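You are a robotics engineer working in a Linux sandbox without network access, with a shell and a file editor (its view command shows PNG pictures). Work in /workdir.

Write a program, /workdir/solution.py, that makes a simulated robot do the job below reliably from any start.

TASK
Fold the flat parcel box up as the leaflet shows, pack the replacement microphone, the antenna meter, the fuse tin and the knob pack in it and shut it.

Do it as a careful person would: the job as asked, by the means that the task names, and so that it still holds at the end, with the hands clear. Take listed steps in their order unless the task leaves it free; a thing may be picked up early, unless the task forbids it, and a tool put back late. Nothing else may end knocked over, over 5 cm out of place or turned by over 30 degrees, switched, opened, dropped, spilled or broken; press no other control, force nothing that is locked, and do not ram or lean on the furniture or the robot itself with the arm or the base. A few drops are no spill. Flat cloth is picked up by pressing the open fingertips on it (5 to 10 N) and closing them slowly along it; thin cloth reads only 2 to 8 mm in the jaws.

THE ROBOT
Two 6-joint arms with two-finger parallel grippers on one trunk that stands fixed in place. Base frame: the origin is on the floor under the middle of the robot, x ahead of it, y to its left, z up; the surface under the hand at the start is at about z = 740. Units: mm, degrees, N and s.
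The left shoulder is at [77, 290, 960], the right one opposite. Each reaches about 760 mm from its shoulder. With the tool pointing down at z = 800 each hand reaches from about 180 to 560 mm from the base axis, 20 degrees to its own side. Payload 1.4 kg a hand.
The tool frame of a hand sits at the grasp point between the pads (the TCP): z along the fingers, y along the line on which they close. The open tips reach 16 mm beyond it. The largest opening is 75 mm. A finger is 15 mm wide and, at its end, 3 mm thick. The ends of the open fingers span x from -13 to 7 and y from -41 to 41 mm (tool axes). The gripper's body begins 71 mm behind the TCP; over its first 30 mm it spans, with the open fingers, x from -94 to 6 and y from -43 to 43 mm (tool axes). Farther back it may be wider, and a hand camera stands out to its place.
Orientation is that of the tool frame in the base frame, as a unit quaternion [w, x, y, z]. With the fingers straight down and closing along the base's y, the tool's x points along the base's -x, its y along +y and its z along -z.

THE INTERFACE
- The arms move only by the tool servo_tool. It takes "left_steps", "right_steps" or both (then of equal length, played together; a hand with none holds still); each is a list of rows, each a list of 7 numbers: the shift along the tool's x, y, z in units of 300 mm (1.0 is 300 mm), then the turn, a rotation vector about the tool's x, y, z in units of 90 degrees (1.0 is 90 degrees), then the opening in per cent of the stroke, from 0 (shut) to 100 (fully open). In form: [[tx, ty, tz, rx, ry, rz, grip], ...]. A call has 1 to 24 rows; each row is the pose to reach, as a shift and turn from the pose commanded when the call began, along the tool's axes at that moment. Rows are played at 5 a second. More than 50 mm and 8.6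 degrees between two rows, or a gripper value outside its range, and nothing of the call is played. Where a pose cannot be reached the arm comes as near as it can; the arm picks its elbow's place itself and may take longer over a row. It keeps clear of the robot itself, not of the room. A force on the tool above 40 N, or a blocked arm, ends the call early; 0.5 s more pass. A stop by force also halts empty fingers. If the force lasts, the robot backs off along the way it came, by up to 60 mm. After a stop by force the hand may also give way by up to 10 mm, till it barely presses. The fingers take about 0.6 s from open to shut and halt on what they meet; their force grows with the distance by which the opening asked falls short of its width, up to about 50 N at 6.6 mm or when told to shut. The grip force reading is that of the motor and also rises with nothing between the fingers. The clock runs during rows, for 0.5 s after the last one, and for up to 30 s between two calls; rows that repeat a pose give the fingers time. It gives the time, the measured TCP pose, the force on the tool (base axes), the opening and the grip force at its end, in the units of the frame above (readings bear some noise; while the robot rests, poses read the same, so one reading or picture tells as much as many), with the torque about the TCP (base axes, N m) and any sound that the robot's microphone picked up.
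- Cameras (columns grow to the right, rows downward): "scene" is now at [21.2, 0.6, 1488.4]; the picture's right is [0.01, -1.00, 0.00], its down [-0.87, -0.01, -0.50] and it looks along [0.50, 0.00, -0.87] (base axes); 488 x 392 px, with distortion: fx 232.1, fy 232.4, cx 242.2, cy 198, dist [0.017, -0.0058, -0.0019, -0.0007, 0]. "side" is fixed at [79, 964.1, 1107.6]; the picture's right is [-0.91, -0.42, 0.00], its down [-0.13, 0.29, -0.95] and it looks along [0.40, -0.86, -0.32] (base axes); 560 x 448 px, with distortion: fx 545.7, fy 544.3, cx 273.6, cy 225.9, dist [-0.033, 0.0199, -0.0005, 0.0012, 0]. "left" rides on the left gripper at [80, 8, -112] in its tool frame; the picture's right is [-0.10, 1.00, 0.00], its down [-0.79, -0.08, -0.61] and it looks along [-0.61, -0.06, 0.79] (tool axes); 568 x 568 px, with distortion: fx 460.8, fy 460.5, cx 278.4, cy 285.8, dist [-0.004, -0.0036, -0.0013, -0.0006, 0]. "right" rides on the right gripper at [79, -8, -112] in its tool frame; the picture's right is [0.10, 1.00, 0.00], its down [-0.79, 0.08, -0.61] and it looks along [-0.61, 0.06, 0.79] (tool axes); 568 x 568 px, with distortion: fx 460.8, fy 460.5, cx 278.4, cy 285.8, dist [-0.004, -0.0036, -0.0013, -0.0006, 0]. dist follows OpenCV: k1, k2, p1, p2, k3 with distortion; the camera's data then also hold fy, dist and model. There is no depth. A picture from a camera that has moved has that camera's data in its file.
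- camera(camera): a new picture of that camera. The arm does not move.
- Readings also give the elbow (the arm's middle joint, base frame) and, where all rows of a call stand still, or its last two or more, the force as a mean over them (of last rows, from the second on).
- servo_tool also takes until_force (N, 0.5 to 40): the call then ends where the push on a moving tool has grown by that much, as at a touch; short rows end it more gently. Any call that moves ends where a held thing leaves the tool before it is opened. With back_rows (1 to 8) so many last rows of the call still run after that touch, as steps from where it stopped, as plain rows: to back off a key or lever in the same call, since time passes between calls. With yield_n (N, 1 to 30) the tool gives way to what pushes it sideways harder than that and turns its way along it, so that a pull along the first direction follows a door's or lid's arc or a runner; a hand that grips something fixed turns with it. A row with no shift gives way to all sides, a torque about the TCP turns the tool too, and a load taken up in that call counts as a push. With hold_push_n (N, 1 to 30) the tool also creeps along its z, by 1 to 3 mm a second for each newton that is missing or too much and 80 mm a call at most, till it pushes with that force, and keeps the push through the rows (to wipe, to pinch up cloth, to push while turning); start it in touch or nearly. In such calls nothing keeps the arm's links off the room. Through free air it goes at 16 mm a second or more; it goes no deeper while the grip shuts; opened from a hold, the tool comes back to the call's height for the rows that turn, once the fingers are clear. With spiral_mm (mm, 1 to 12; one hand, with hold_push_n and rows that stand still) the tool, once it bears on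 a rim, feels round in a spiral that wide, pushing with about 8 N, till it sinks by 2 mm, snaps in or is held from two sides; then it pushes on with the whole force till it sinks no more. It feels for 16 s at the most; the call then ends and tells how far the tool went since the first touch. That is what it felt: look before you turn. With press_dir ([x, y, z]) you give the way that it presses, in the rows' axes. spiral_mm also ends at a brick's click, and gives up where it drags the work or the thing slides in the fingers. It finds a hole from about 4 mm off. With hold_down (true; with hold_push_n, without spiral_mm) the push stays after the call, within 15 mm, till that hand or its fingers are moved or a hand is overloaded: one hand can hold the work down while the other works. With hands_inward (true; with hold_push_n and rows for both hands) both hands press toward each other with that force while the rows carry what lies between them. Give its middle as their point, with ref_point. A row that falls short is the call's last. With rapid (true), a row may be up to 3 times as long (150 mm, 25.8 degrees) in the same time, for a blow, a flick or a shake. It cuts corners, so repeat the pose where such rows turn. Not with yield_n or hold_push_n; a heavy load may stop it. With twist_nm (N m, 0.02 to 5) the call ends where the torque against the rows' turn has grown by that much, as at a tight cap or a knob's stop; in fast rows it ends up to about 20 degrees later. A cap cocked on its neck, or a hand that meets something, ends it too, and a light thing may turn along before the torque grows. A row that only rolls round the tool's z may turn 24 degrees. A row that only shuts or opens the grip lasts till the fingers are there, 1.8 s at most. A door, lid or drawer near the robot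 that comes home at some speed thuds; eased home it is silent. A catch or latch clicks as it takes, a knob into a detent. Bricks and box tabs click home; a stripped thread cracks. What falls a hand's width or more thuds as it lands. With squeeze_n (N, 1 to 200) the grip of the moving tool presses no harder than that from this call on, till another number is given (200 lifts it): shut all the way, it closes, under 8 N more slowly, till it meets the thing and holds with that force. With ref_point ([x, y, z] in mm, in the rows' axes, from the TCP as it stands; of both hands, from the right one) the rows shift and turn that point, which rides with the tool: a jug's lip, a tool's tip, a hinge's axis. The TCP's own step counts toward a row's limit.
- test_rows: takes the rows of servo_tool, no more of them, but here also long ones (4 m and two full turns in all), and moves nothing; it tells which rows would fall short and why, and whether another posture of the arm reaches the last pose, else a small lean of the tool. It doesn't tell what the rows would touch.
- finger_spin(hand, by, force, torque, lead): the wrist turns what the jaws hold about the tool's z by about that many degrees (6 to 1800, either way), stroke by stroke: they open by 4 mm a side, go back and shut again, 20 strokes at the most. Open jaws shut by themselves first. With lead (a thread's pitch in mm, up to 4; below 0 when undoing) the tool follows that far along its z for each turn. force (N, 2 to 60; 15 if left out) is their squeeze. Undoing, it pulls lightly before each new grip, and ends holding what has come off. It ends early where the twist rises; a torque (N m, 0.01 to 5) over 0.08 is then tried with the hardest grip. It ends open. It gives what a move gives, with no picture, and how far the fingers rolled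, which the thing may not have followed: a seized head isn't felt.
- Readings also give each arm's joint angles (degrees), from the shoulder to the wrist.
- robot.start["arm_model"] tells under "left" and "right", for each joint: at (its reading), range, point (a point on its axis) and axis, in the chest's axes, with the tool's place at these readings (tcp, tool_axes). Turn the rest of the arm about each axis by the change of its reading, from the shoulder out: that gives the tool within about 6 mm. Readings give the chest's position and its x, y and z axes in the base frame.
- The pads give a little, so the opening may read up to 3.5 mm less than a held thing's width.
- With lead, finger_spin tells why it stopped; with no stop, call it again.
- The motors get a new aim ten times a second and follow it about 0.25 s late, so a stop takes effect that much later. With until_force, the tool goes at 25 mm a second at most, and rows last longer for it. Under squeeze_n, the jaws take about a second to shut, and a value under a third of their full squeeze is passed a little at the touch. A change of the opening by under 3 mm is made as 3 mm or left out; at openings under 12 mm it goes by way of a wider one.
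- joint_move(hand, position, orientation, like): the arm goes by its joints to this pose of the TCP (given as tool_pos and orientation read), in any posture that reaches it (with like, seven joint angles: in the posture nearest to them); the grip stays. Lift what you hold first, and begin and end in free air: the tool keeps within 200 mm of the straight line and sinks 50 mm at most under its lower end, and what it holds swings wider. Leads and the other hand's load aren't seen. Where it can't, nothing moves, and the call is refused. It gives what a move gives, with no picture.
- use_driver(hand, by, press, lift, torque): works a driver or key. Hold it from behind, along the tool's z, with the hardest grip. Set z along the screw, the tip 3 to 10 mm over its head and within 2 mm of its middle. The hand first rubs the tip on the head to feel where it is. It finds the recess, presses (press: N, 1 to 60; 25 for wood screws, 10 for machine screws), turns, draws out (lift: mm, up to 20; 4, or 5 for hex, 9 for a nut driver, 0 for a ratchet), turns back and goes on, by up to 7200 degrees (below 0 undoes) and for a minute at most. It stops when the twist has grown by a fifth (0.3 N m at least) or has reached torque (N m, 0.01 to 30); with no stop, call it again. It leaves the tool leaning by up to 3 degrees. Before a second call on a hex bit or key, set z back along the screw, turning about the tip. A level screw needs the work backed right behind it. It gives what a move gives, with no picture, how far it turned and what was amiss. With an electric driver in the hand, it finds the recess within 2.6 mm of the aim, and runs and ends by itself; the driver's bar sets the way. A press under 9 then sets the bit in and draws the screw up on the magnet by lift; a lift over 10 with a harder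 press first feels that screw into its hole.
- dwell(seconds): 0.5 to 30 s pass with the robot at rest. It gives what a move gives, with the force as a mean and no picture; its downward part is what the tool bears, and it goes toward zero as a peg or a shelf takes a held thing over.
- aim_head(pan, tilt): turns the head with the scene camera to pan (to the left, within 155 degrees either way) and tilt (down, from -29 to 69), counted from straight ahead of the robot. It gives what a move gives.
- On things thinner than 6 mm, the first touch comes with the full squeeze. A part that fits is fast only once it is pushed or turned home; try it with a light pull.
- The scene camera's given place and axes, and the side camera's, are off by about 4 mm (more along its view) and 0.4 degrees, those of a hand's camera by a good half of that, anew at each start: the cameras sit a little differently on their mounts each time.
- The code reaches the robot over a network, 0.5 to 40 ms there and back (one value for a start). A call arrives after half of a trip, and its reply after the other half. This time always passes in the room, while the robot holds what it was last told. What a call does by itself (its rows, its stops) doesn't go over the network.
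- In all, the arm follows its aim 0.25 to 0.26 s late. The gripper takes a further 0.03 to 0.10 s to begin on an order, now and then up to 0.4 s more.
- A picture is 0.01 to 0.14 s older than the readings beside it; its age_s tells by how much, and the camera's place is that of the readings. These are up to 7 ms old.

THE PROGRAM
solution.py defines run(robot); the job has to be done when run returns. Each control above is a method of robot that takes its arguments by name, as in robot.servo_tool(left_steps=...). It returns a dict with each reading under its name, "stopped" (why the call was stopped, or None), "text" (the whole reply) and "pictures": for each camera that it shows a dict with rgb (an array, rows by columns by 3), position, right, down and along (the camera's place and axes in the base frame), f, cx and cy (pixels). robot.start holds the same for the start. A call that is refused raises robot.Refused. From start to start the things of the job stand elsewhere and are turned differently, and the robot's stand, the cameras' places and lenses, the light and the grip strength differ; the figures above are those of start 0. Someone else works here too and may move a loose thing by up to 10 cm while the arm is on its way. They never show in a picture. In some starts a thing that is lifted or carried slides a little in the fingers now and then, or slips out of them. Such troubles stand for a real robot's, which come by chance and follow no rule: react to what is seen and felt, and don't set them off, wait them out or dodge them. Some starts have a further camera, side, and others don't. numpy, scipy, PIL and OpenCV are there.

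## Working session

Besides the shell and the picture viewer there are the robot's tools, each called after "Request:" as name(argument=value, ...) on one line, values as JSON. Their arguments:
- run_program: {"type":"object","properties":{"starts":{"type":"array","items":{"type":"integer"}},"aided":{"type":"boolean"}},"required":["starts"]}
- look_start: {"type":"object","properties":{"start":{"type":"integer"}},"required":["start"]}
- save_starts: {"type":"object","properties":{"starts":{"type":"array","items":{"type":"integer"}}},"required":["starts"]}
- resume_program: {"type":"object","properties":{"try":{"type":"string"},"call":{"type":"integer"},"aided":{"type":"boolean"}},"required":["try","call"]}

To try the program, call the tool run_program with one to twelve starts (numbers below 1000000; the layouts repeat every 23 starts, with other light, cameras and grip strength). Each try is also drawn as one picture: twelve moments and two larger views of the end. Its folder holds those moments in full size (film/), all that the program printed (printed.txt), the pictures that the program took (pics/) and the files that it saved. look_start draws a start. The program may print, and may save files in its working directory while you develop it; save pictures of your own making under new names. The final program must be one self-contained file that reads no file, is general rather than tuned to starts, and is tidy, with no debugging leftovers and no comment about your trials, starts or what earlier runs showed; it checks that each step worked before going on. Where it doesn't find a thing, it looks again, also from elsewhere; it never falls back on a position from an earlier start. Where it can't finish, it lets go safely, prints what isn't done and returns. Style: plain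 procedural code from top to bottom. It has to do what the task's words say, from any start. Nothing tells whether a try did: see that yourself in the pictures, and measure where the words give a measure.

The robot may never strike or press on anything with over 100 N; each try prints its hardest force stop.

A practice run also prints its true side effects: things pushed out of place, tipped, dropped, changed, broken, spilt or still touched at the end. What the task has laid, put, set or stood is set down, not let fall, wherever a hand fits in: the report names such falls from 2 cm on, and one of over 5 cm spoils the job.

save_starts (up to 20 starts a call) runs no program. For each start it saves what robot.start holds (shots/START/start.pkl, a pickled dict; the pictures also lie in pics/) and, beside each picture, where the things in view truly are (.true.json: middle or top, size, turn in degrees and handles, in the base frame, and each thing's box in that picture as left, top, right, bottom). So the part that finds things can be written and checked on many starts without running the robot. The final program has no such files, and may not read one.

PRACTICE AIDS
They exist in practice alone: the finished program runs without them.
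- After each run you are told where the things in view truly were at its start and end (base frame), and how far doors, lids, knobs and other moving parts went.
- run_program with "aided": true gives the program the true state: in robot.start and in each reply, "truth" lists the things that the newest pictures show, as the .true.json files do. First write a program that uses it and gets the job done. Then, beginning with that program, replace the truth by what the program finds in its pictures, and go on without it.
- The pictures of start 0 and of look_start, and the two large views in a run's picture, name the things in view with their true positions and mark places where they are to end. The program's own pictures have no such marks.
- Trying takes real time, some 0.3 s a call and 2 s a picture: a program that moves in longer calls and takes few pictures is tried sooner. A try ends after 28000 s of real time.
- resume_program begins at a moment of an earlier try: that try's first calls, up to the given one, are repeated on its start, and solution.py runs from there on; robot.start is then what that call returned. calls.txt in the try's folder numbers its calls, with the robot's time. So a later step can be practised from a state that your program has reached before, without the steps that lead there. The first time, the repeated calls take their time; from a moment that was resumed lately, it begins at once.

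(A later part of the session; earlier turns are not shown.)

```bash
cd /workdir && cat src/cd_things.py src/d_survey.py
```

```text
# ---------------------------------------------------------------- the table, the leaflet and the things to pack

def oblong(start, end, half):
    return [(start, -half), (end, -half), (end, half), (start, half)]


# Each thing: its length, width and height, the outline of its body and that of a pale patch on its top.
ITEMS = {
    'fuse tin': ((58, 38, 18), oblong(-29, 29, 19), None),
    'knob pack': ((66, 40, 20), oblong(-33, 33, 20), None),
    'microphone': ((78, 48, 24), [(-38.5, -11), (-31, -18.2), (24, -22.5), (33, -18.5), (38.5, -10), (38.5, 10),
                                  (33, 18.5), (24, 22.5), (-31, 18.2), (-38.5, 11)], oblong(3, 29, 17)),
    'antenna meter': ((86, 44, 22), oblong(-35, 35, 22), oblong(0, 31, 18)),
}
DARK = ['microphone', 'antenna meter']


def find_table(picture):
    """The x of the table's near edge and the y of its right edge."""
    tint = np.log(picture['smooth'] + 8)

    def edge(xs, ys, axis, share):
        slope = gaussian_filter1d(overhead(picture, tint, xs, ys), 1, axis=axis, order=1)
        strength = np.linalg.norm(np.median(slope, axis=1 - axis), axis=1)
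        return (xs, ys)[axis][np.argmax(strength >= share * strength.max())]

    x, y = S['box'][:2]
    right = edge(np.arange(x - 120, x + 260, 3.), np.arange(y - 330, y - 650, -3.), 1, .8)
    return edge(np.arange(x - 90, 140, -3.), np.arange(right + 10, y - 170, 3.), 0, .3), right


def find_leaflet(picture):
    """The two ends of the leaflet's foot, the right one first, or None."""
    xs, ys = np.arange(S['box'][0] + 100, 1000, 3.), np.arange(-250, 800, 3.)
    pale = overhead(picture, picture['smooth'].min(-1) * (picture['hidden'] == 0), xs, ys)
    white = cv2.morphologyEx((pale > .72 * np.percentile(pale, 97)).astype(np.uint8), cv2.MORPH_CLOSE, np.ones((5, 5)))
    count, labels, stats = cv2.connectedComponentsWithStats(white)[:3]
    if count < 2 or stats[1:, 4].max() < 1500:
        return None
    sheet = labels == 1 + stats[1:, 4].argmax()
    rim = np.c_[xs[sheet.argmax(0)], ys][sheet.any(0)]
    trials = [(np.abs(rim[:, 0] - x - slope * (rim[:, 1] - y)) < 5)
              for x, y in rim[::4] for slope in np.arange(-.4, .41, .02)]
    foot = rim[max(trials, key=np.sum)]
    line = np.polyfit(foot[:, 1], foot[:, 0], 1)
    return np.array([[np.polyval(line, y), y] for y in (foot[0, 1], foot[-1, 1])])


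def corners_of(name, pose, margin=0.):
    """The eight corners of a thing that lies on the table."""
    length, width, height = ITEMS[name][0]
    return to_room([[*corner, z] for z in (0, height)
                    for corner in oblong(-length / 2 - margin, length / 2 + margin, width / 2 + margin)], pose)


def blot(picture, mask, points):
    cv2.fillConvexPoly(mask, cv2.convexHull(np.round(project(picture, points)).astype(np.int32)), 1)


def box_shape(picture, margin=5):
    """Where the box is in a picture."""
    mask = np.zeros(picture['light'].shape, np.uint8)
    for R, shift, rim in zip(*panel_frames(S['box'], S['fold']), RIMS):
        blot(picture, mask, rim @ R.T + shift)
    return cv2.dilate(mask, np.ones((margin, margin)))


def colours(picture, name, skip):
    """The picture's colours against the table's, and how much each pixel has those of a thing."""
    tint = np.log(picture['smooth'] + 12)
    grey = (skip == 0) & (np.ptp(tint, axis=-1) < .3)
    tint -= np.median(tint[grey], axis=0) if grey.any() else 0
    red, green, blue = np.moveaxis(tint, -1, 0)
    reds, yellows, cards = np.clip([(red - green - .35) / .3, (green - blue - .45) / .2, (red - blue - .3) / .15], 0, 1)
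    dark = .4 * np.clip(np.abs(green) / .4, 0, 1) * (1 - cards) - cards
    hue = {'fuse tin': reds - yellows, 'knob pack': yellows - reds}.get(name, dark)
    return np.dstack([tint, hue * (1 - skip)]).astype(np.float32)


def rim_of(outline):
    """Points along a closed outline, with their outward normals."""
    points, normals = along_line(outline + outline[:1], 4)
    return points * [1, 1, 0], normals


def match_item(picture, name, centre, reach, yaws, skip, floor=0.):
    """The pose within reach of a place at which a thing's edges and colours best fit a picture, and how well."""
    (length, width, height), outline, patch = ITEMS[name]
    step = 1. if picture['name'] in SIDE else 2.
    count, border = 2 * int(reach / step) + 1, int(48 / step)
    span = (np.arange(count + 2 * border) - count // 2 - border) * step
    layers, bins = colours(picture, name, skip), np.radians(np.arange(0, 360, 15))
    edges, rises = {}, []
    for z in floor, floor + height:
        view = overhead(picture, layers, centre[0] + span, centre[1] + span, z)
        seen = overhead(picture, 1 - skip.astype(np.float32), centre[0] + span, centre[1] + span, z) > .99
        down, right = (cv2.Sobel(view[..., :3], -1, axis, 1 - axis) / 4 for axis in (0, 1))
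        slopes = [down * np.cos(angle) + right * np.sin(angle) for angle in bins[:12]]
        sizes = np.linalg.norm(slopes, axis=-1)
        contrast = np.maximum(sizes - .7 * np.roll(sizes, 6, 0), 0)
        edges[z] = np.where(seen, contrast / (contrast + .25), .08)
    rises = np.sign(np.sum(slopes, axis=-1)) * edges[z]

    def gather(images, points, normals):
        cells = np.round(points[:, :2] / step).astype(int) + border
        kinds = np.round(np.degrees(np.arctan2(normals[:, 1], normals[:, 0])) / 15).astype(int) % len(images)
        return sum(images[k][i:i + count, j:j + count] for k, (i, j) in zip(kinds, cells))

    eye = picture['camera'][0] - np.r_[centre[:2], TABLE]
    inside = np.array([[u, v, 0] for u in np.linspace(-.38, .38, 7) * length for v in np.linspace(-.35, .35, 4) * width])
    falls, best = np.r_[-rises, rises], (-np.inf, None)
    for yaw in yaws:
        R = rot(Z, yaw)
        points, normals = (part @ R.T for part in rim_of(outline))
        facing = ((eye - points) * normals).sum(1) > 0
        score = (gather(edges[z], points, normals) + gather(edges[floor], points[facing], normals[facing])) / (len(points) + facing.sum())
        if patch:
            points, normals = (part @ R.T for part in rim_of(patch))
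            score = .6 * score + .4 * gather(falls, points, normals) / len(points)
        score = score + .5 * gather([view[..., 3]], inside @ R.T, inside) / len(inside)
        cell = np.unravel_index(score.argmax(), score.shape)
        best = max(best, (score[cell], np.r_[centre[:2] + span[border:][list(cell)], yaw]), key=lambda pair: pair[0])
    return best[1], best[0]


def fit_item(picture, name, centre, reach, skip, floor=0.):
    pose, score = match_item(picture, name, centre, reach, range(0, 360 if name in DARK else 180, 6), skip, floor)
    return match_item(picture, name, pose, 6, pose[2] + np.arange(-5, 6), skip, floor)


def spot_items(picture, names):
    """Where the scene camera sees these things on the table."""
    near, right = S['table']
    inside = np.zeros(picture['light'].shape, np.uint8)
    blot(picture, inside, np.array([[x, y, TABLE + z] for x in (near + 6, 760) for y in (right + 6, 300) for z in (0, 20)]))
    skip = (1 - inside) | picture['hidden'] | box_shape(picture)
    blot(picture, skip, leaflet_points(15))
    found, names = {}, list(names)
    for name in set(S['items']) - set(names):
        blot(picture, skip, corners_of(name, S['items'][name], 4))
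    while names:
        rivals = [name for name in names if name not in DARK][:1] or names
        fits = {name: fit_item(picture, name, np.array([(near + 760) / 2, right + 250]), 280, skip) for name in rivals}
        name = max(fits, key=lambda name: fits[name][1])
        print('   spot', name, fits[name][0], round(fits[name][1], 2))
        if fits[name][1] > (.42 if name in DARK else .62):
            found[name] = fits[name][0]
            blot(picture, skip, corners_of(name, found[name], 4))
        names.remove(name)
    return found


def leaflet_points(margin=0.):
    """Points on the leaflet, which leans back from its foot."""
    a, b = np.c_[S['leaflet'], [TABLE, TABLE]]
    along = unit(b - a)
    slope = np.cross(along, Z) * np.cos(np.radians(55)) + Z * np.sin(np.radians(55))
    return np.vstack([np.linspace(a - margin * along, b + margin * along, 22) + s * slope
                      for s in np.linspace(-margin, 310 + margin, 16)])


# ---------------------------------------------------------------- keeping clear

def spread_over(outline, step):
    """Points on and within an outline."""
    corners = np.array(outline, np.float32)
    rim = [np.linspace(a, b, int(np.linalg.norm(b - a) / step) + 1, endpoint=False)
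           for a, b in zip(corners, np.roll(corners, -1, 0))]
    us, vs = (np.arange(low, high, step, dtype=float) for low, high in zip(corners.min(0), corners.max(0)))
    inside = [(u, v) for u in us for v in vs if cv2.pointPolygonTest(corners, (u, v), True) > step / 2]
    points = np.vstack(rim + [np.reshape(inside, (-1, 2))])
    return np.c_[points, np.zeros(len(points))]


SHEETS = [spread_over(panel[3], 10) for panel in PANELS.values()]
TOPS = {name: spread_over(oblong(-length / 2, length / 2, width / 2), 6) + height * Z
        for name, ((length, width, height), outline, patch) in ITEMS.items()}


def in_box(pose):
    """A thing's pose in the box's frame."""
    return np.r_[(heading().T @ np.r_[pose[:2] - S['box'][:2], 0])[:2], pose[2] - S['box'][2]]


def floor_under(pose):
    return 3. * (np.abs(in_box(pose)[:2]) < [96, 79]).all()


def obstacles(without=None):
    """Points on the box, the leaflet and the things to pack."""
    parts = [points @ R.T + shift for R, shift, points in zip(*panel_frames(S['box'], S['fold']), SHEETS)]
    parts += [to_room(TOPS[name] + floor_under(pose) * Z, pose) for name, pose in S['items'].items() if name != without]
    points = np.vstack(parts + [leaflet_points()])
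    return points[points[:, 2] > TABLE + 8]


def hand_room(p, R, gap, points):
    """The room between a hand, with its fingertips at p, and some points or the table."""
    x, y, z = ((points - p) @ R + TIP).T
    y = np.abs(y)
    thick, back = np.interp(-z, (-16, 20, 54), (3, 10, 24)), np.interp(-z, (-16, 20, 54), (-6, -36, -62))
    parts = [(z - 16, -72 - z, x - 6.5, .75 * (back - x), gap / 2 - y, y - gap / 2 - thick),
             (z + 75, -190 - z, x - 11, -98 - x, y - 47), (z + 94, -140 - z, x - 104, -x, y - 34)]
    hull = (HULL[HULL[:, 2] < 0] - TIP) @ R.T + p
    return min(min(np.max(part, axis=0).min() for part in parts), hull[:, 2].min() - TABLE - 4)


def stand_room(middles, radii):
    """The room between the balls of a wrist and hand and the robot's own stand."""
    beyond = np.maximum(middles[14:, [0, 2]] - [160, 890], 0)
    return (np.linalg.norm(beyond, axis=1) - radii[14:]).min()


def room_at(hand, p, R, point=TIP):
    """Degrees left at the joints, or millimetres between the arm and the robot's stand, at a pose."""
    q, room = solve(hand, p - R @ point, R)
    return room if room < -10 else min(room, stand_room(*balls(hand, q + ARM[hand]['offset'], 75)))


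def clearance(hand, q, gap, things, other):
    """The room between an arm and the table, the things on it, the robot's stand and the other arm's balls."""
    middles, radii = balls(hand, q + ARM[hand]['offset'], gap)
    middles = middles + ARM[hand]['shift']
    arms = np.linalg.norm(middles[:, None] - other[0], axis=2) - radii[:, None] - other[1]
    return min((things.query(middles)[0] - radii).min(), (middles[:, 2] - radii).min() - TABLE - 15,
               stand_room(middles, radii) + 15, arms.min() + 5)


def travel(hand, p, R, gap=None, point=TIP):
    """Swing to a pose in free air, by the shortest of some ways that keeps clear of everything."""
    start, goal = ARM[hand]['q'], nearest(hand, p, R, point)
    things, wide, known = cKDTree(obstacles()), max(opening(hand), gap or 0), {}
    idle, = set(SIDE) - {hand}
    middles, radii = balls(idle, ARM[idle]['q'] + ARM[idle]['offset'], opening(idle))

    def lifted(q):
        at, axes = true_pose(hand, q)
        ways = [(0, 35), (35, 0), (0, 80), (70, 30), (0, 140), (60, 110), (0, 210)]
        found = [solve(hand, at - back * axes[:, 2] + up * Z, axes)[0] for back, up in ways]
        return [q] + [np.clip(q, LIMITS[:, 0] + 3, LIMITS[:, 1] - 3) for q in found]

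    def leg(a, b):
        key = (a.tobytes(), b.tobytes())
        if key not in known:
            count = int(np.abs((b - a) * [2, 2, 2, 1, 1, .5]).max() / 6) + 2
            known[key] = min(clearance(hand, q, wide, things, (middles + ARM[idle]['shift'], radii))
                             for q in np.linspace(a, b, count))
        return known[key]

    wanted = min(28., leg(start, start) - 1, leg(goal, goal) - 1)
    ways = [[start, a, b, goal] for a in lifted(start) for b in lifted(goal)]
    ways.sort(key=lambda stops: np.abs(np.diff(stops, axis=0)[:, :5]).sum())
    best = (-np.inf, None)
    for stops in ways:
        room = min(leg(stops[0], stops[1]), leg(stops[2], stops[3]), wanted)
        if room > best[0]:
            far = np.abs(stops[1] - stops[2]).max() > 12
            room = min(room, leg(stops[1], stops[2]) - far * (28 - wanted))
            best = max(best, (room, stops), key=lambda pair: pair[0])
        if best[0] >= wanted:
            break
    if best[0] < min(wanted - 3, 10): print('   travel', hand, 'wanted %d got %d' % (wanted, best[0]))
    rows = []
    for a, b in zip(best[1][:-1], best[1][1:]):
        if a is not b:
            rows += sweep_joints(hand, b, None if a is start and b is not goal else gap)
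            rows += rows[-1:] if b is not goal else []
    return play({hand: rows})


def leaning(hand, p, spin=0., pitch=0., roll=0.):
    """Tool axes at p: pointing down, pitched away from the shoulder, rolled and spun about the fingers."""
    azimuth = np.degrees(np.arctan2(p[1] - 300 * SIDE[hand], p[0] - 60))
    return rot(Z, azimuth) @ rot(Y, -pitch) @ rot(X, roll) @ rot(Z, spin) @ DOWN


def rest_pose(hand):
    p = np.array([250., 470 * SIDE[hand], 920])
    return p, leaning(hand, p)


def park(hand):
    if np.linalg.norm(where(hand) - rest_pose(hand)[0]) > 30:
        travel(hand, *rest_pose(hand), 75)


def viewpoint(hand, target, spin, pitch, roll, distance=250):
    """A reachable tool pose, clear of everything, from which the hand's camera sees the target."""
    points = obstacles()
    for more in (0, 10, 20, 30, 40, -10):
        R = leaning(hand, target, spin, pitch + more, roll)
        for back in range(distance, distance + 130, 20):
            p = target - R @ (unit([-.42, 0, .91]) * back + [80, 0, -112] - TIP)
            low = p[2] - 38 * abs(R[2, 1])
            if low > TABLE + 60 and hand_room(p, R, 75, points) > 25 and room_at(hand, p, R) > 6:
                return p, R
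    return None


# ---------------------------------------------------------------- looking round

def find_blank():
    """Find the flat box, the table's edges and the leaflet with the scene camera."""
    for pan in (15, 35, -5):
        call('aim_head', pan=pan, tilt=62)
        picture = photo('scene')
        pose, share = match_blank(picture, range(-90, 91, 3))
        if share > .5:
            for reach in (4, 3, 2):
                marks = blank_marks(picture, picture['camera'], pose, reach)
                pose = least_squares(lambda x: misfit(picture, picture['camera'], x, marks), pose,
                                     loss='cauchy', f_scale=.4).x
            S['box'] = S['first seen'] = pose
            S.update(table=find_table(picture), leaflet=find_leaflet(picture), pan=pan)
            if S['leaflet'] is not None:
                return
    raise GiveUp('the flat box and its leaflet were not found')


def find_items(names):
    """Find these things with the scene camera, turning the head if need be."""
    for hand in SIDE:
        park(hand)
    before = {name: S['items'].pop(name) for name in names if name in S['items']}
    for pan in (S['pan'], S['pan'] - 25, S['pan'] - 45):
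        call('aim_head', pan=pan, tilt=62)
        S['items'].update(spot_items(photo('scene'), [name for name in names if name not in S['items']]))
        if set(names) <= set(S['items']):
            break
    S['items'].update({name: pose for name, pose in before.items()
                       if name in S['items'] and np.linalg.norm((S['items'][name] - pose)[:2]) < 14})
    call('aim_head', pan=S['pan'], tilt=62)
    return set(names) <= set(S['items'])


VIEWS = {       # place looked at (u, v), then spin, pitch and roll of the hand
    'left': [(-40, 130, 0, 0, 0), (30, 140, -80, 0, 0), (-60, -70, -80, -20, 0), (40, -110, 0, 20, -25),
             (-40, -110, 80, 0, 0), (40, 110, 80, 35, 0), (40, 120, 0, 15, 25), (0, -120, 0, 0, 0),
             (0, 200, 40, 10, 0), (-20, -100, -40, 10, 0)],
    'right': [(0, -140, 0, 0, 0), (-40, -120, 75, 20, 0), (0, -90, 0, 45, 20), (30, -120, -75, 20, 0),
              (0, -120, 0, 25, -25), (-30, -110, 40, 45, -15), (-20, -130, -40, 10, 0), (0, -100, -30, 40, 0),
              (20, -130, 30, 15, 15)],
}


def learn_arms():
    """The readings are some degrees off: find the true joint angles from pictures of the flat blank."""
    views, done = [], []
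    for hand in SIDE:
        count = 0
        for u, v, *angles in VIEWS[hand]:
            pose = viewpoint(hand, place(u, v, 0), *angles)
            if pose is None or count == 7:
                continue
            travel(hand, *pose, 75)
            settle(hand, within=3)
            picture = photo(hand)
            marks = fit_view(picture, S['box'])
            if marks:
                views.append((picture, marks))
                count += 1
                error = calibrate(done + [hand], views)
        park(hand)
        print(hand, count, count and round(error, 2), ARM[hand]['offset'], ARM[hand]['shift'])
        if count < 4 or error > 2:
            return False
        done.append(hand)
    return True


def survey():
    play({hand: sweep_joints(hand, nearest(hand, *rest_pose(hand), TIP), 75) for hand in SIDE})
    for _ in range(3):
        find_blank()
        if learn_arms() and np.linalg.norm(match_blank(photo('scene'), [S['box'][2]])[0] - S['box']) < 15:
            return
        for arm in ARM.values():
            arm.update(offset=np.zeros(6), shift=np.zeros(3), mount=np.zeros(6))
    raise GiveUp('the arms could not be calibrated')


def look(camera, ranges=None, spread=5., picture=None):
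    """Bring the box's pose and some of its creases' angles up to date. Tells whether the picture showed them."""
    picture, ranges = picture or photo(camera), ranges or {}
    for name, pose in S['items'].items():
        blot(picture, picture['hidden'], corners_of(name, pose, 3))
    for wide in (spread, 2.5 * spread):
        fit = fit_box(picture, S['box'], S['fold'], ranges, wide)
        seen(camera, fit, ranges)
        if fit and fit['share'] > .55 and fit['count'] >= 25:
            sure = [name for name in ranges if fit['unsure'][name] < 3 and fit['shares'][name] > .4]
            S['box'] = fit['pose']
            S['fold'].update({name: fit['fold'][name] for name in sure})
            return len(sure) == len(ranges)
    return False


def inspect(hand, ranges):
    """Measure the box and some of its creases, from elsewhere if need be. Tells whether the hand stayed put."""
    if look(hand, ranges):
        return True
    index = NAMES.index(next(iter(ranges), 'base'))
    for spin, roll in (0, 0), (70, 0), (-70, 0), (0, 25), (0, -25):
        R, shift = (part[index] for part in panel_frames(S['box'], S['fold']))
        pose = viewpoint(hand, R @ SHEETS[index].mean(0) + shift, spin, 10, roll, 290)
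        if pose and arm_gap({**{other: ARM[other]['q'] for other in SIDE}, hand: nearest(hand, *pose, TIP)},
                            dict.fromkeys(SIDE, 75)) > 15:
            travel(hand, *pose, 75)
            settle(hand, within=4)
            if look(hand, ranges, 10):
                return False
    park(hand)
    if not look('scene', ranges, 20):
        raise GiveUp('the box was lost from sight')
    return False


def approach(hand, pose, back, gap, ranges):
    """Bring a hand to some way behind a pose on the box, and look from there where that pose truly is."""
    sure = False
    for _ in range(4):
        p, R = pose()
        travel(hand, p - back * R[:, 2], R, gap)
        settle(hand, within=3)
        if sure:
            break
        sure = not inspect(hand, ranges)
        if not sure and np.linalg.norm(pose()[0] - p) < 12:
            break
    return pose()
```

```bash
cd /workdir && cat src/e_fold.py
```

```text
# ---------------------------------------------------------------- working the card

def fingertip(R, toward, gap):
    """The tool point at the end of that finger which lies toward a direction."""
    return TIP + np.sign(R[:, 1] @ toward) * Y * gap / 2


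def tilted(camera, toward=X, degrees=0.):
    """Tool axes with the camera on one side and the hand leaning over toward a level direction."""
    return rot(np.cross(Z, toward), degrees) @ frame(-Z, camera)


def springs_to(angle):
    """The angle at which a crease comes to rest after it was held at this one."""
    return .62 * angle - 6


def about(name, by):
    return {name: (S['fold'][name] - by, S['fold'][name] + by)}


def let_go(hand, gap=36, back=50):
    """Open the fingers and draw them off along their length."""
    if ARM[hand]['force'].any():
        move(hand, (where(hand), None), rows=3)
    move(hand, (None, None), gap=gap, rest=1)
    p, R = true_pose(hand, ARM[hand]['q'])
    stops = [(p + R @ (TIP - d * Z), R) for d in range(5, back + 1, 5)]
    move(hand, (None, None), *[stop for stop in stops if room_at(hand, *stop) > -4][-1:], step=15)
    settle(hand, within=4)


def grab(hand, pose, gap, ranges, width=2.8, squeeze=22, back=55):
    """Take a wall or a panel by its faces."""
    for _ in range(3):
        p, R = approach(hand, pose, back, gap, ranges)
        move(hand, (p - (back - 12) * R[:, 2], R), (p, R), step=12)
        settle(hand, within=2)
        st(hand, 'around')
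        if np.linalg.norm(where(hand) - p) < 9:
            move(hand, (None, None), gap=0, squeeze=squeeze, rest=4)
            st(hand, 'gripped')
            if abs(opening(hand) - width) < 1.6:
                return
        let_go(hand, gap, back)
    raise GiveUp('the card could not be taken')


def touch_down(hand, p, press, point=TIP):
    """Lower a tool point slowly onto a surface at about p and press on it. Gives the place where it rests."""
    move(hand, (p + 5 * Z, None), point=point, step=3)
    move(hand, (p - 3 * Z, None), point=point, step=1.5, force=(0, 0, -press / 3))
    p = np.r_[p[:2], where(hand, point)[2]]
    move(hand, (p, None), point=point, force=(0, 0, -press), rows=5)
    return p


def hold_down(hand, pose, press=20):
    """Pin the card to the table with the shut fingers."""
    p, R = pose()
    travel(hand, p + 45 * Z, R, 0)
    settle(hand, within=3)
    look(hand)
    p, R = pose()
    move(hand, (p + 14 * Z, R), step=15)
    settle(hand, within=2)
    touch_down(hand, p + 3 * Z, press)
    st(hand, 'hold')


def lift_off(hand):
    move(hand, (where(hand), None), rows=3)
    move(hand, (where(hand) + 40 * Z, None), step=15)


def pinch_up(name, spot, out, camera, length, enough, goal=44, back=0, squeeze=8, press=12, inset=5, slide=2):
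    """Raise a flat panel: one fingertip presses beside its crease, the other takes its edge, and the hand rolls."""
    hand = 'left'
    rolled = lambda roll: rot(np.cross(way(*out), Z), roll) @ tilted(way(*camera), way(*camera), back)
    inner = lambda gap: fingertip(rolled(0), -way(*out), gap)
    above = lambda: (place(*spot) + (37.5 - inset) * way(*out), rolled(-2.5))
    for _ in range(8):
        approach(hand, above, 62, 75, {name: (-4, min(75, S['fold'][name] + 32))})
        now = S['fold'][name]
        if enough():
            return
        width = length * np.cos(np.radians(now)) + 1.5 * np.sin(np.radians(now))
        gap = min(75., width + 13)
        foot = place(*spot) - inset * way(*out) + 3 * Z
        move(hand, (foot + (now + 18) * Z, rolled(-2.5)), (foot + 10 * Z, None), point=inner(gap), gap=gap, step=15)
        settle(hand, inner(gap))
        foot = touch_down(hand, foot, press, inner(gap)) + slide * way(*out)
        st(hand, 'press', inner(gap))
        hold = dict(force=(0, 0, -press))
        rows = []
        for gap in np.linspace(gap, width + inset - 3, max(2, int((gap - width - inset + 3) / 3.2) + 1))[1:]:
            rows += plan(hand, [(foot, None)], point=inner(gap), gap=gap, rows=2, **hold)
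        play({hand: rows}, squeeze_n=200)
        move(hand, (None, None), point=inner(gap), gap=0, squeeze=squeeze, rest=2, **hold)
        gap = opening(hand)
        st(hand, 'sq', inner(gap))
        if gap > width - 12:
            most = max(roll for roll in range(goal + 1) if roll == 0 or room_at(hand, foot, rolled(roll), inner(gap)) > 1)
            move(hand, (foot, rolled(most)), point=inner(gap), angle=2.5, rest=10, **hold)
            st(hand, 'roll %d' % most, inner(opening(hand)))
            move(hand, (foot, rolled(max(0, springs_to(most) - .38 * now))), point=inner(opening(hand)), angle=5, **hold)
            S['fold'][name] = max(now, springs_to(now + most) - 4)
        move(hand, (foot + 3 * Z, None), point=inner(75), gap=75, rest=2)
        foot = foot - 3 * way(*out)
        move(hand, (foot + 8 * Z, rolled(0)), (foot + 60 * Z, None), point=inner(75))
    raise GiveUp('the %s could not be raised' % name)


# ---------------------------------------------------------------- the side walls and their ears

ENDS = {-1: 'near', 1: 'far'}
SIDE_GRIPS = [(w, v) for w in (-1, 1) for v in (20, 0, -20, 40, -40)]      # the camera's side, the place on the wall


def side_pose(e, grip, angle, up=22., pose=None):
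    """The tool's pose with its fingers along a side wall that stands at this angle."""
    a, B = np.radians(angle), heading(pose)
    return (to_room([e * (96.5 + up * np.cos(a)), grip[1], 1.5 + up * np.sin(a)], pose),
            tilted(grip[0] * B[:, 1], e * B[:, 0], 90 - angle))


def pinch_room(e, grip):
    stops = [side_pose(e, grip, 87, 0), side_pose(e, grip, 90, 60), side_pose(e, grip, 125, 0)]
    return min(room_at('left', p + 32 * R[:, 1] * np.sign(R[:, 1] @ way(e, 0, 0)), R) for p, R in stops)


def pinch_side(e, enough):
    w, v = max(SIDE_GRIPS, key=lambda grip: min(pinch_room(e, grip), 8))
    pinch_up(ENDS[e] + ' side', (96.5 * e, v, 0), (e, 0, 0), (0, w, 0), 61, enough)


def slide_blank():
    """Raise one side wall far enough to take it, and slide the blank by it to where both hands reach it."""
    hand = 'left'
    e = -1 if max(pinch_room(-1, grip) for grip in SIDE_GRIPS) > 2 else 1
    name = ENDS[e] + ' side'

    def lean(grip):
        return max([0] + [a for a in range(0, 24, 2) if all(
            room_at(hand, p + 22 * way(e, 0, 0), R) > 2 for p, R in (side_pose(e, grip, 90 - a, up) for up in (22, 70)))])

    def path(grip, up=30.):
        return [side_pose(e, grip, 90 - lean(grip) * (1 - share), up, S['box'] + (S['work'] - S['box']) * share)
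                for share in np.linspace(0, 1, 7)]

    def beside():
        p, R = side_pose(e, grip, 90 - lean(grip))
        slant = np.radians(max(0, 90 - lean(grip) - S['fold'][name]))
        return p + 43 * np.sin(slant) * way(e, 0, 0), R

    for _ in range(4):
        if (np.abs(S['box'] - S['work']) < [9, 14, 4]).all():
            return
        grip = max(SIDE_GRIPS, key=lambda grip: min(8, *(room_at(hand, *stop) for stop in path(grip)[1:])) + lean(grip) / 4)
        pinch_side(e, lambda: S['fold'][name] > max(25, min(38, 46 - lean(grip))))
        grab(hand, beside, 56, about(name, 12), squeeze=25, back=48)
        up = np.clip((where(hand)[2] - TABLE - 1.5) / np.cos(np.radians(lean(grip))), 20, 40)
        S['box'] = S['box'] + np.r_[(where(hand) - path(grip, up)[0][0])[:2], 0]
        move(hand, *path(grip, up), step=10, angle=2.5)
        S['box'] = S['work'].copy()
        settle(hand, within=2)
        st(hand, 'carried')
        move(hand, (side_pose(e, grip, 90, up)[0] + 8 * way(e, 0, 0), None), gap=75, rows=4, rest=1)
        S['fold'][name] = 46
        let_go(hand, 75)
        inspect(hand, {name: (25, 70)})
    raise GiveUp('the blank could not be brought within reach')


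def sweep_side(e, most, v=20):
    """With the blank held down, draw a side wall up and over with the pad of the outer finger."""
    hand, name = 'left', ENDS[e] + ' side'
    axes = lambda: tilted(way(0, -1, 0), way(0, 1, 0), 12)
    pad = fingertip(axes(), way(e, 0, 0), 75)

    def tip(angle, wide=0.):
        c, s = np.cos(np.radians(angle)), np.sin(np.radians(angle))
        drop = np.clip(61 * np.sin(np.radians(S['fold'][name])) - 4, 0, 18)
        if angle < 90:
            return place(e * (96.5 + 61 * c + 1.5 * s + wide), v, max(4., 61 * s - drop)), axes()
        return place(e * (96.5 + (61 - drop) * c + 1.5 * s + wide), v, (61 - drop) * s - 1.5 * c + 1.5), axes()

    def normal(angle):
        slope = np.radians(max(angle, 90))
        return way(-e * np.sin(slope), 0, np.cos(slope))

    approach(hand, lambda: (tip(S['fold'][name], 9)[0] + axes() @ (TIP - pad), axes()), 52, 75, about(name, 14))
    now = S['fold'][name]
    move(hand, (tip(now, 9)[0] - 35 * axes()[:, 2], axes()), tip(now, 9), point=pad, step=15)
    settle(hand, pad, 2)
    st(hand, 'behind', pad)
    rows = plan(hand, [tip(now)], pad, step=3, force=3.5 * normal(now), rest=2)
    for angle in np.arange(most, now, -5)[::-1]:
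        rows += plan(hand, [tip(angle)], pad, force=3.3 * normal(angle))
    play({hand: rows})
    for force in np.arange(4.5, 12, 1.2):
        u, _, z = heading().T @ (where(hand, pad) - place(96.5 * e, v, 1.5))
        if np.degrees(np.arctan2(z, e * u)) > most - 3.5:
            break
        move(hand, (None, None), point=pad, force=force * normal(most), rest=1)
    call('dwell', seconds=6)
    st(hand, 'waited %.1f' % force, pad)
    move(hand, *[tip(angle) for angle in np.linspace(most, 80, 11)[1:]], tip(80, 8), point=pad)
    move(hand, (tip(80, 8)[0] + 50 * Z, None), point=pad)
    settle(hand, within=4)
    S['fold'][name] = springs_to(most)
    inspect(hand, {name: (now - 10, 105)})


def pin_pose(u, v, azimuth, lean):
    toward = rot(Z, azimuth) @ way(0, -1, 0)
    return place(u, v, 0), tilted(toward, toward, lean)


def fold_sides():
    slide_blank()
    for e in ENDS:
        if S['fold'][ENDS[e] + ' side'] < 15:
            pinch_side(e, lambda: S['fold'][ENDS[e] + ' side'] >= 15)
    park('left')
    hold_down('right', lambda: pin_pose(0, -112, 0, 36))
    for e in (1, -1):
        for most in (150, 153, 156, None):
            if S['fold'][ENDS[e] + ' side'] > 80:
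                break
            if most is None:
                raise GiveUp('a side wall does not stay up')
            sweep_side(e, most)


def ear_pose(e, w, angle, side=87, up=44, out=38):
    """The tool's pose with an ear between its fingers."""
    s, a = np.radians([side, angle])
    crease = way(e * np.cos(s), 0, np.sin(s))
    along = way(0, w, 0) * np.cos(a) + way(-e * np.sin(s), 0, np.cos(s)) * np.sin(a)
    return place(e * 96.5, w * 75.8, 1.5) + up * crease + out * along, frame(-crease, e * along)


def fold_ear(e, w):
    hand, name = 'left', '%s %s ear' % (ENDS[e], 'front' if w < 0 else 'back')
    pose = lambda: (ear_pose(e, w, S['fold'][name], S['fold'][ENDS[e] + ' side'])[0], ear_pose(e, w, S['fold'][name])[1])
    for most in (152, 156, 158):
        grab(hand, pose, 44, about(name, 25), squeeze=20, back=50)
        move(hand, *[ear_pose(e, w, angle) for angle in np.linspace(S['fold'][name], most, 22)])
        call('dwell', seconds=4)
        st(hand, 'waited')
        S['fold'][name] = springs_to(most)
        move(hand, *[ear_pose(e, w, angle) for angle in np.linspace(most, S['fold'][name], 9)[1:]])
        let_go(hand, 30)
        inspect(hand, {name: (20, 120)})
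        if S['fold'][name] > 76:
            return
    raise GiveUp('the %s does not stay in' % name)


def fold_ears():
    for ears, pin in ([(-1, -1)], (80, -197, 20, 37)), ([(1, -1), (-1, 1), (1, 1)], (-60, -192, -30, 36)):
        park('left')
        lift_off('right')
        hold_down('right', lambda: pin_pose(*pin))
        for e, w in ears:
            fold_ear(e, w)
    lift_off('right')
    park('right')


# ---------------------------------------------------------------- the double front wall

def front_pose(v, z, lean, u=-10):
    return place(u, v, z), rot(way(0, 1, 0), -15) @ tilted(way(-1, 0, 0), way(0, -1, 0), lean)


def roll_front():
    """Lift the front wall by the inner wall's edge, roll the inner wall over it and squeeze the two together."""
    hand, inward = 'right', way(0, 1, 0)
    inner = lambda gap: fingertip(front_pose(0, 0, 0)[1], inward, gap)
    approach(hand, lambda: front_pose(-219, 9, 28), 55, 0, {})
    move(hand, front_pose(-219, 9, 28), step=12)
    settle(hand, within=1.5)
    floor = touch_down(hand, front_pose(-219, 0, 28)[0], 6)[2] - TABLE
    st(hand, 'floor')
    move(hand, front_pose(-218, floor + 3, 28), rows=3)
    move(hand, front_pose(-214, floor + 2, 28), step=3)
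    move(hand, front_pose(-205, floor + 2, 28), step=3, force=2 * inward, rest=1)
    st(hand, 'touch')
    for v, z in (-202, 6), (-198, 14), (-192, 28), (-178, 50):
        move(hand, front_pose(v, z + floor, 28), step=3, force=way(0, 1.8, .3))
    for v, z in (-150, 76), (-118, 93), (-85, 100), (-65, 100):
        steer(hand, front_pose(v, z, 28), step=6)
    st(hand, 'up')
    for angle, d, lean, gap in ((46, 40, 28, 0), (46, 40, 28, 22), (46, 40, 28, 44), (50, 40, 28, 66), (62, 40, 28, 66),
                                (75, 42, 26, 66), (90, 44, 24, 62), (105, 45, 20, 56), (120, 46, 15, 51),
                                (135, 48, 10, 44), (150, 51, 5, 36), (158, 54, 2, 30)):
        a, b = np.radians([min(angle - 10, 90), angle])
        v = -79 + 6.5 * np.sin(a) + d * np.sin(b) - 1.5 * np.cos(b)
        z = 62.7 + 6.5 * np.cos(a) + d * np.cos(b) + 1.5 * np.sin(b)
        steer(hand, front_pose(v, z, lean), point=inner(gap), gap=gap, step=5, angle=3, squeeze=200)
    st(hand, 'straddle', inner(gap))
    for lean in (0, 6, 12, -4, 14):
        move(hand, front_pose(-72, 11, lean), gap=0, step=5, angle=2, rest=5)
        st(hand, 'squeezed')
        if opening(hand) < 13:
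            break
    shut = abs(opening(hand) - 9) < 2.5
    move(hand, front_pose(-75, 14, 0), gap=34, rows=3, rest=2)
    move(hand, front_pose(-78, 70, 6), front_pose(-85, 100, 12))
    return shut


def fold_front():
    if S['fold']['front'] < 10:
        pinch_up('inner', (-22, -140.2, 0), (0, -1, 0), (-1, 0, 0), 65.3, lambda: S['fold']['inner'] > 5,
                 goal=40, back=12, inset=4, slide=0, press=18, squeeze=6)
    hold_down('left', lambda: (place(0, 35, 0), tilted(way(0, 1, 0), way(0, 1, 0), 30)))
    clicks = S['clicks']
    for _ in range(3):
        if roll_front():
            break
        inspect('right', {'front': (-3, 95), 'inner': (-3, 150)})
    else:
        raise GiveUp('the front wall could not be folded')
    S['fold'].update(front=90, top=81, inner=99)
    lift_off('left')
    park('left')
    for u, press in (-10, 14), (-50, 18), (45, 18), (0, 26), (None, None):
        if S['clicks'] >= clicks + 2:
            break
        if u is None:
            raise GiveUp('the tabs of the front wall did not click home')
        p, R = approach('right', lambda: front_pose(-75.8, 65, 0, u), 35, 3, {})
        move('right', (p + 12 * Z, R), step=12)
        settle('right')
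        touch_down('right', p, press)
        call('dwell', seconds=2)
        st('right', 'seated')
        lift_off('right')
```

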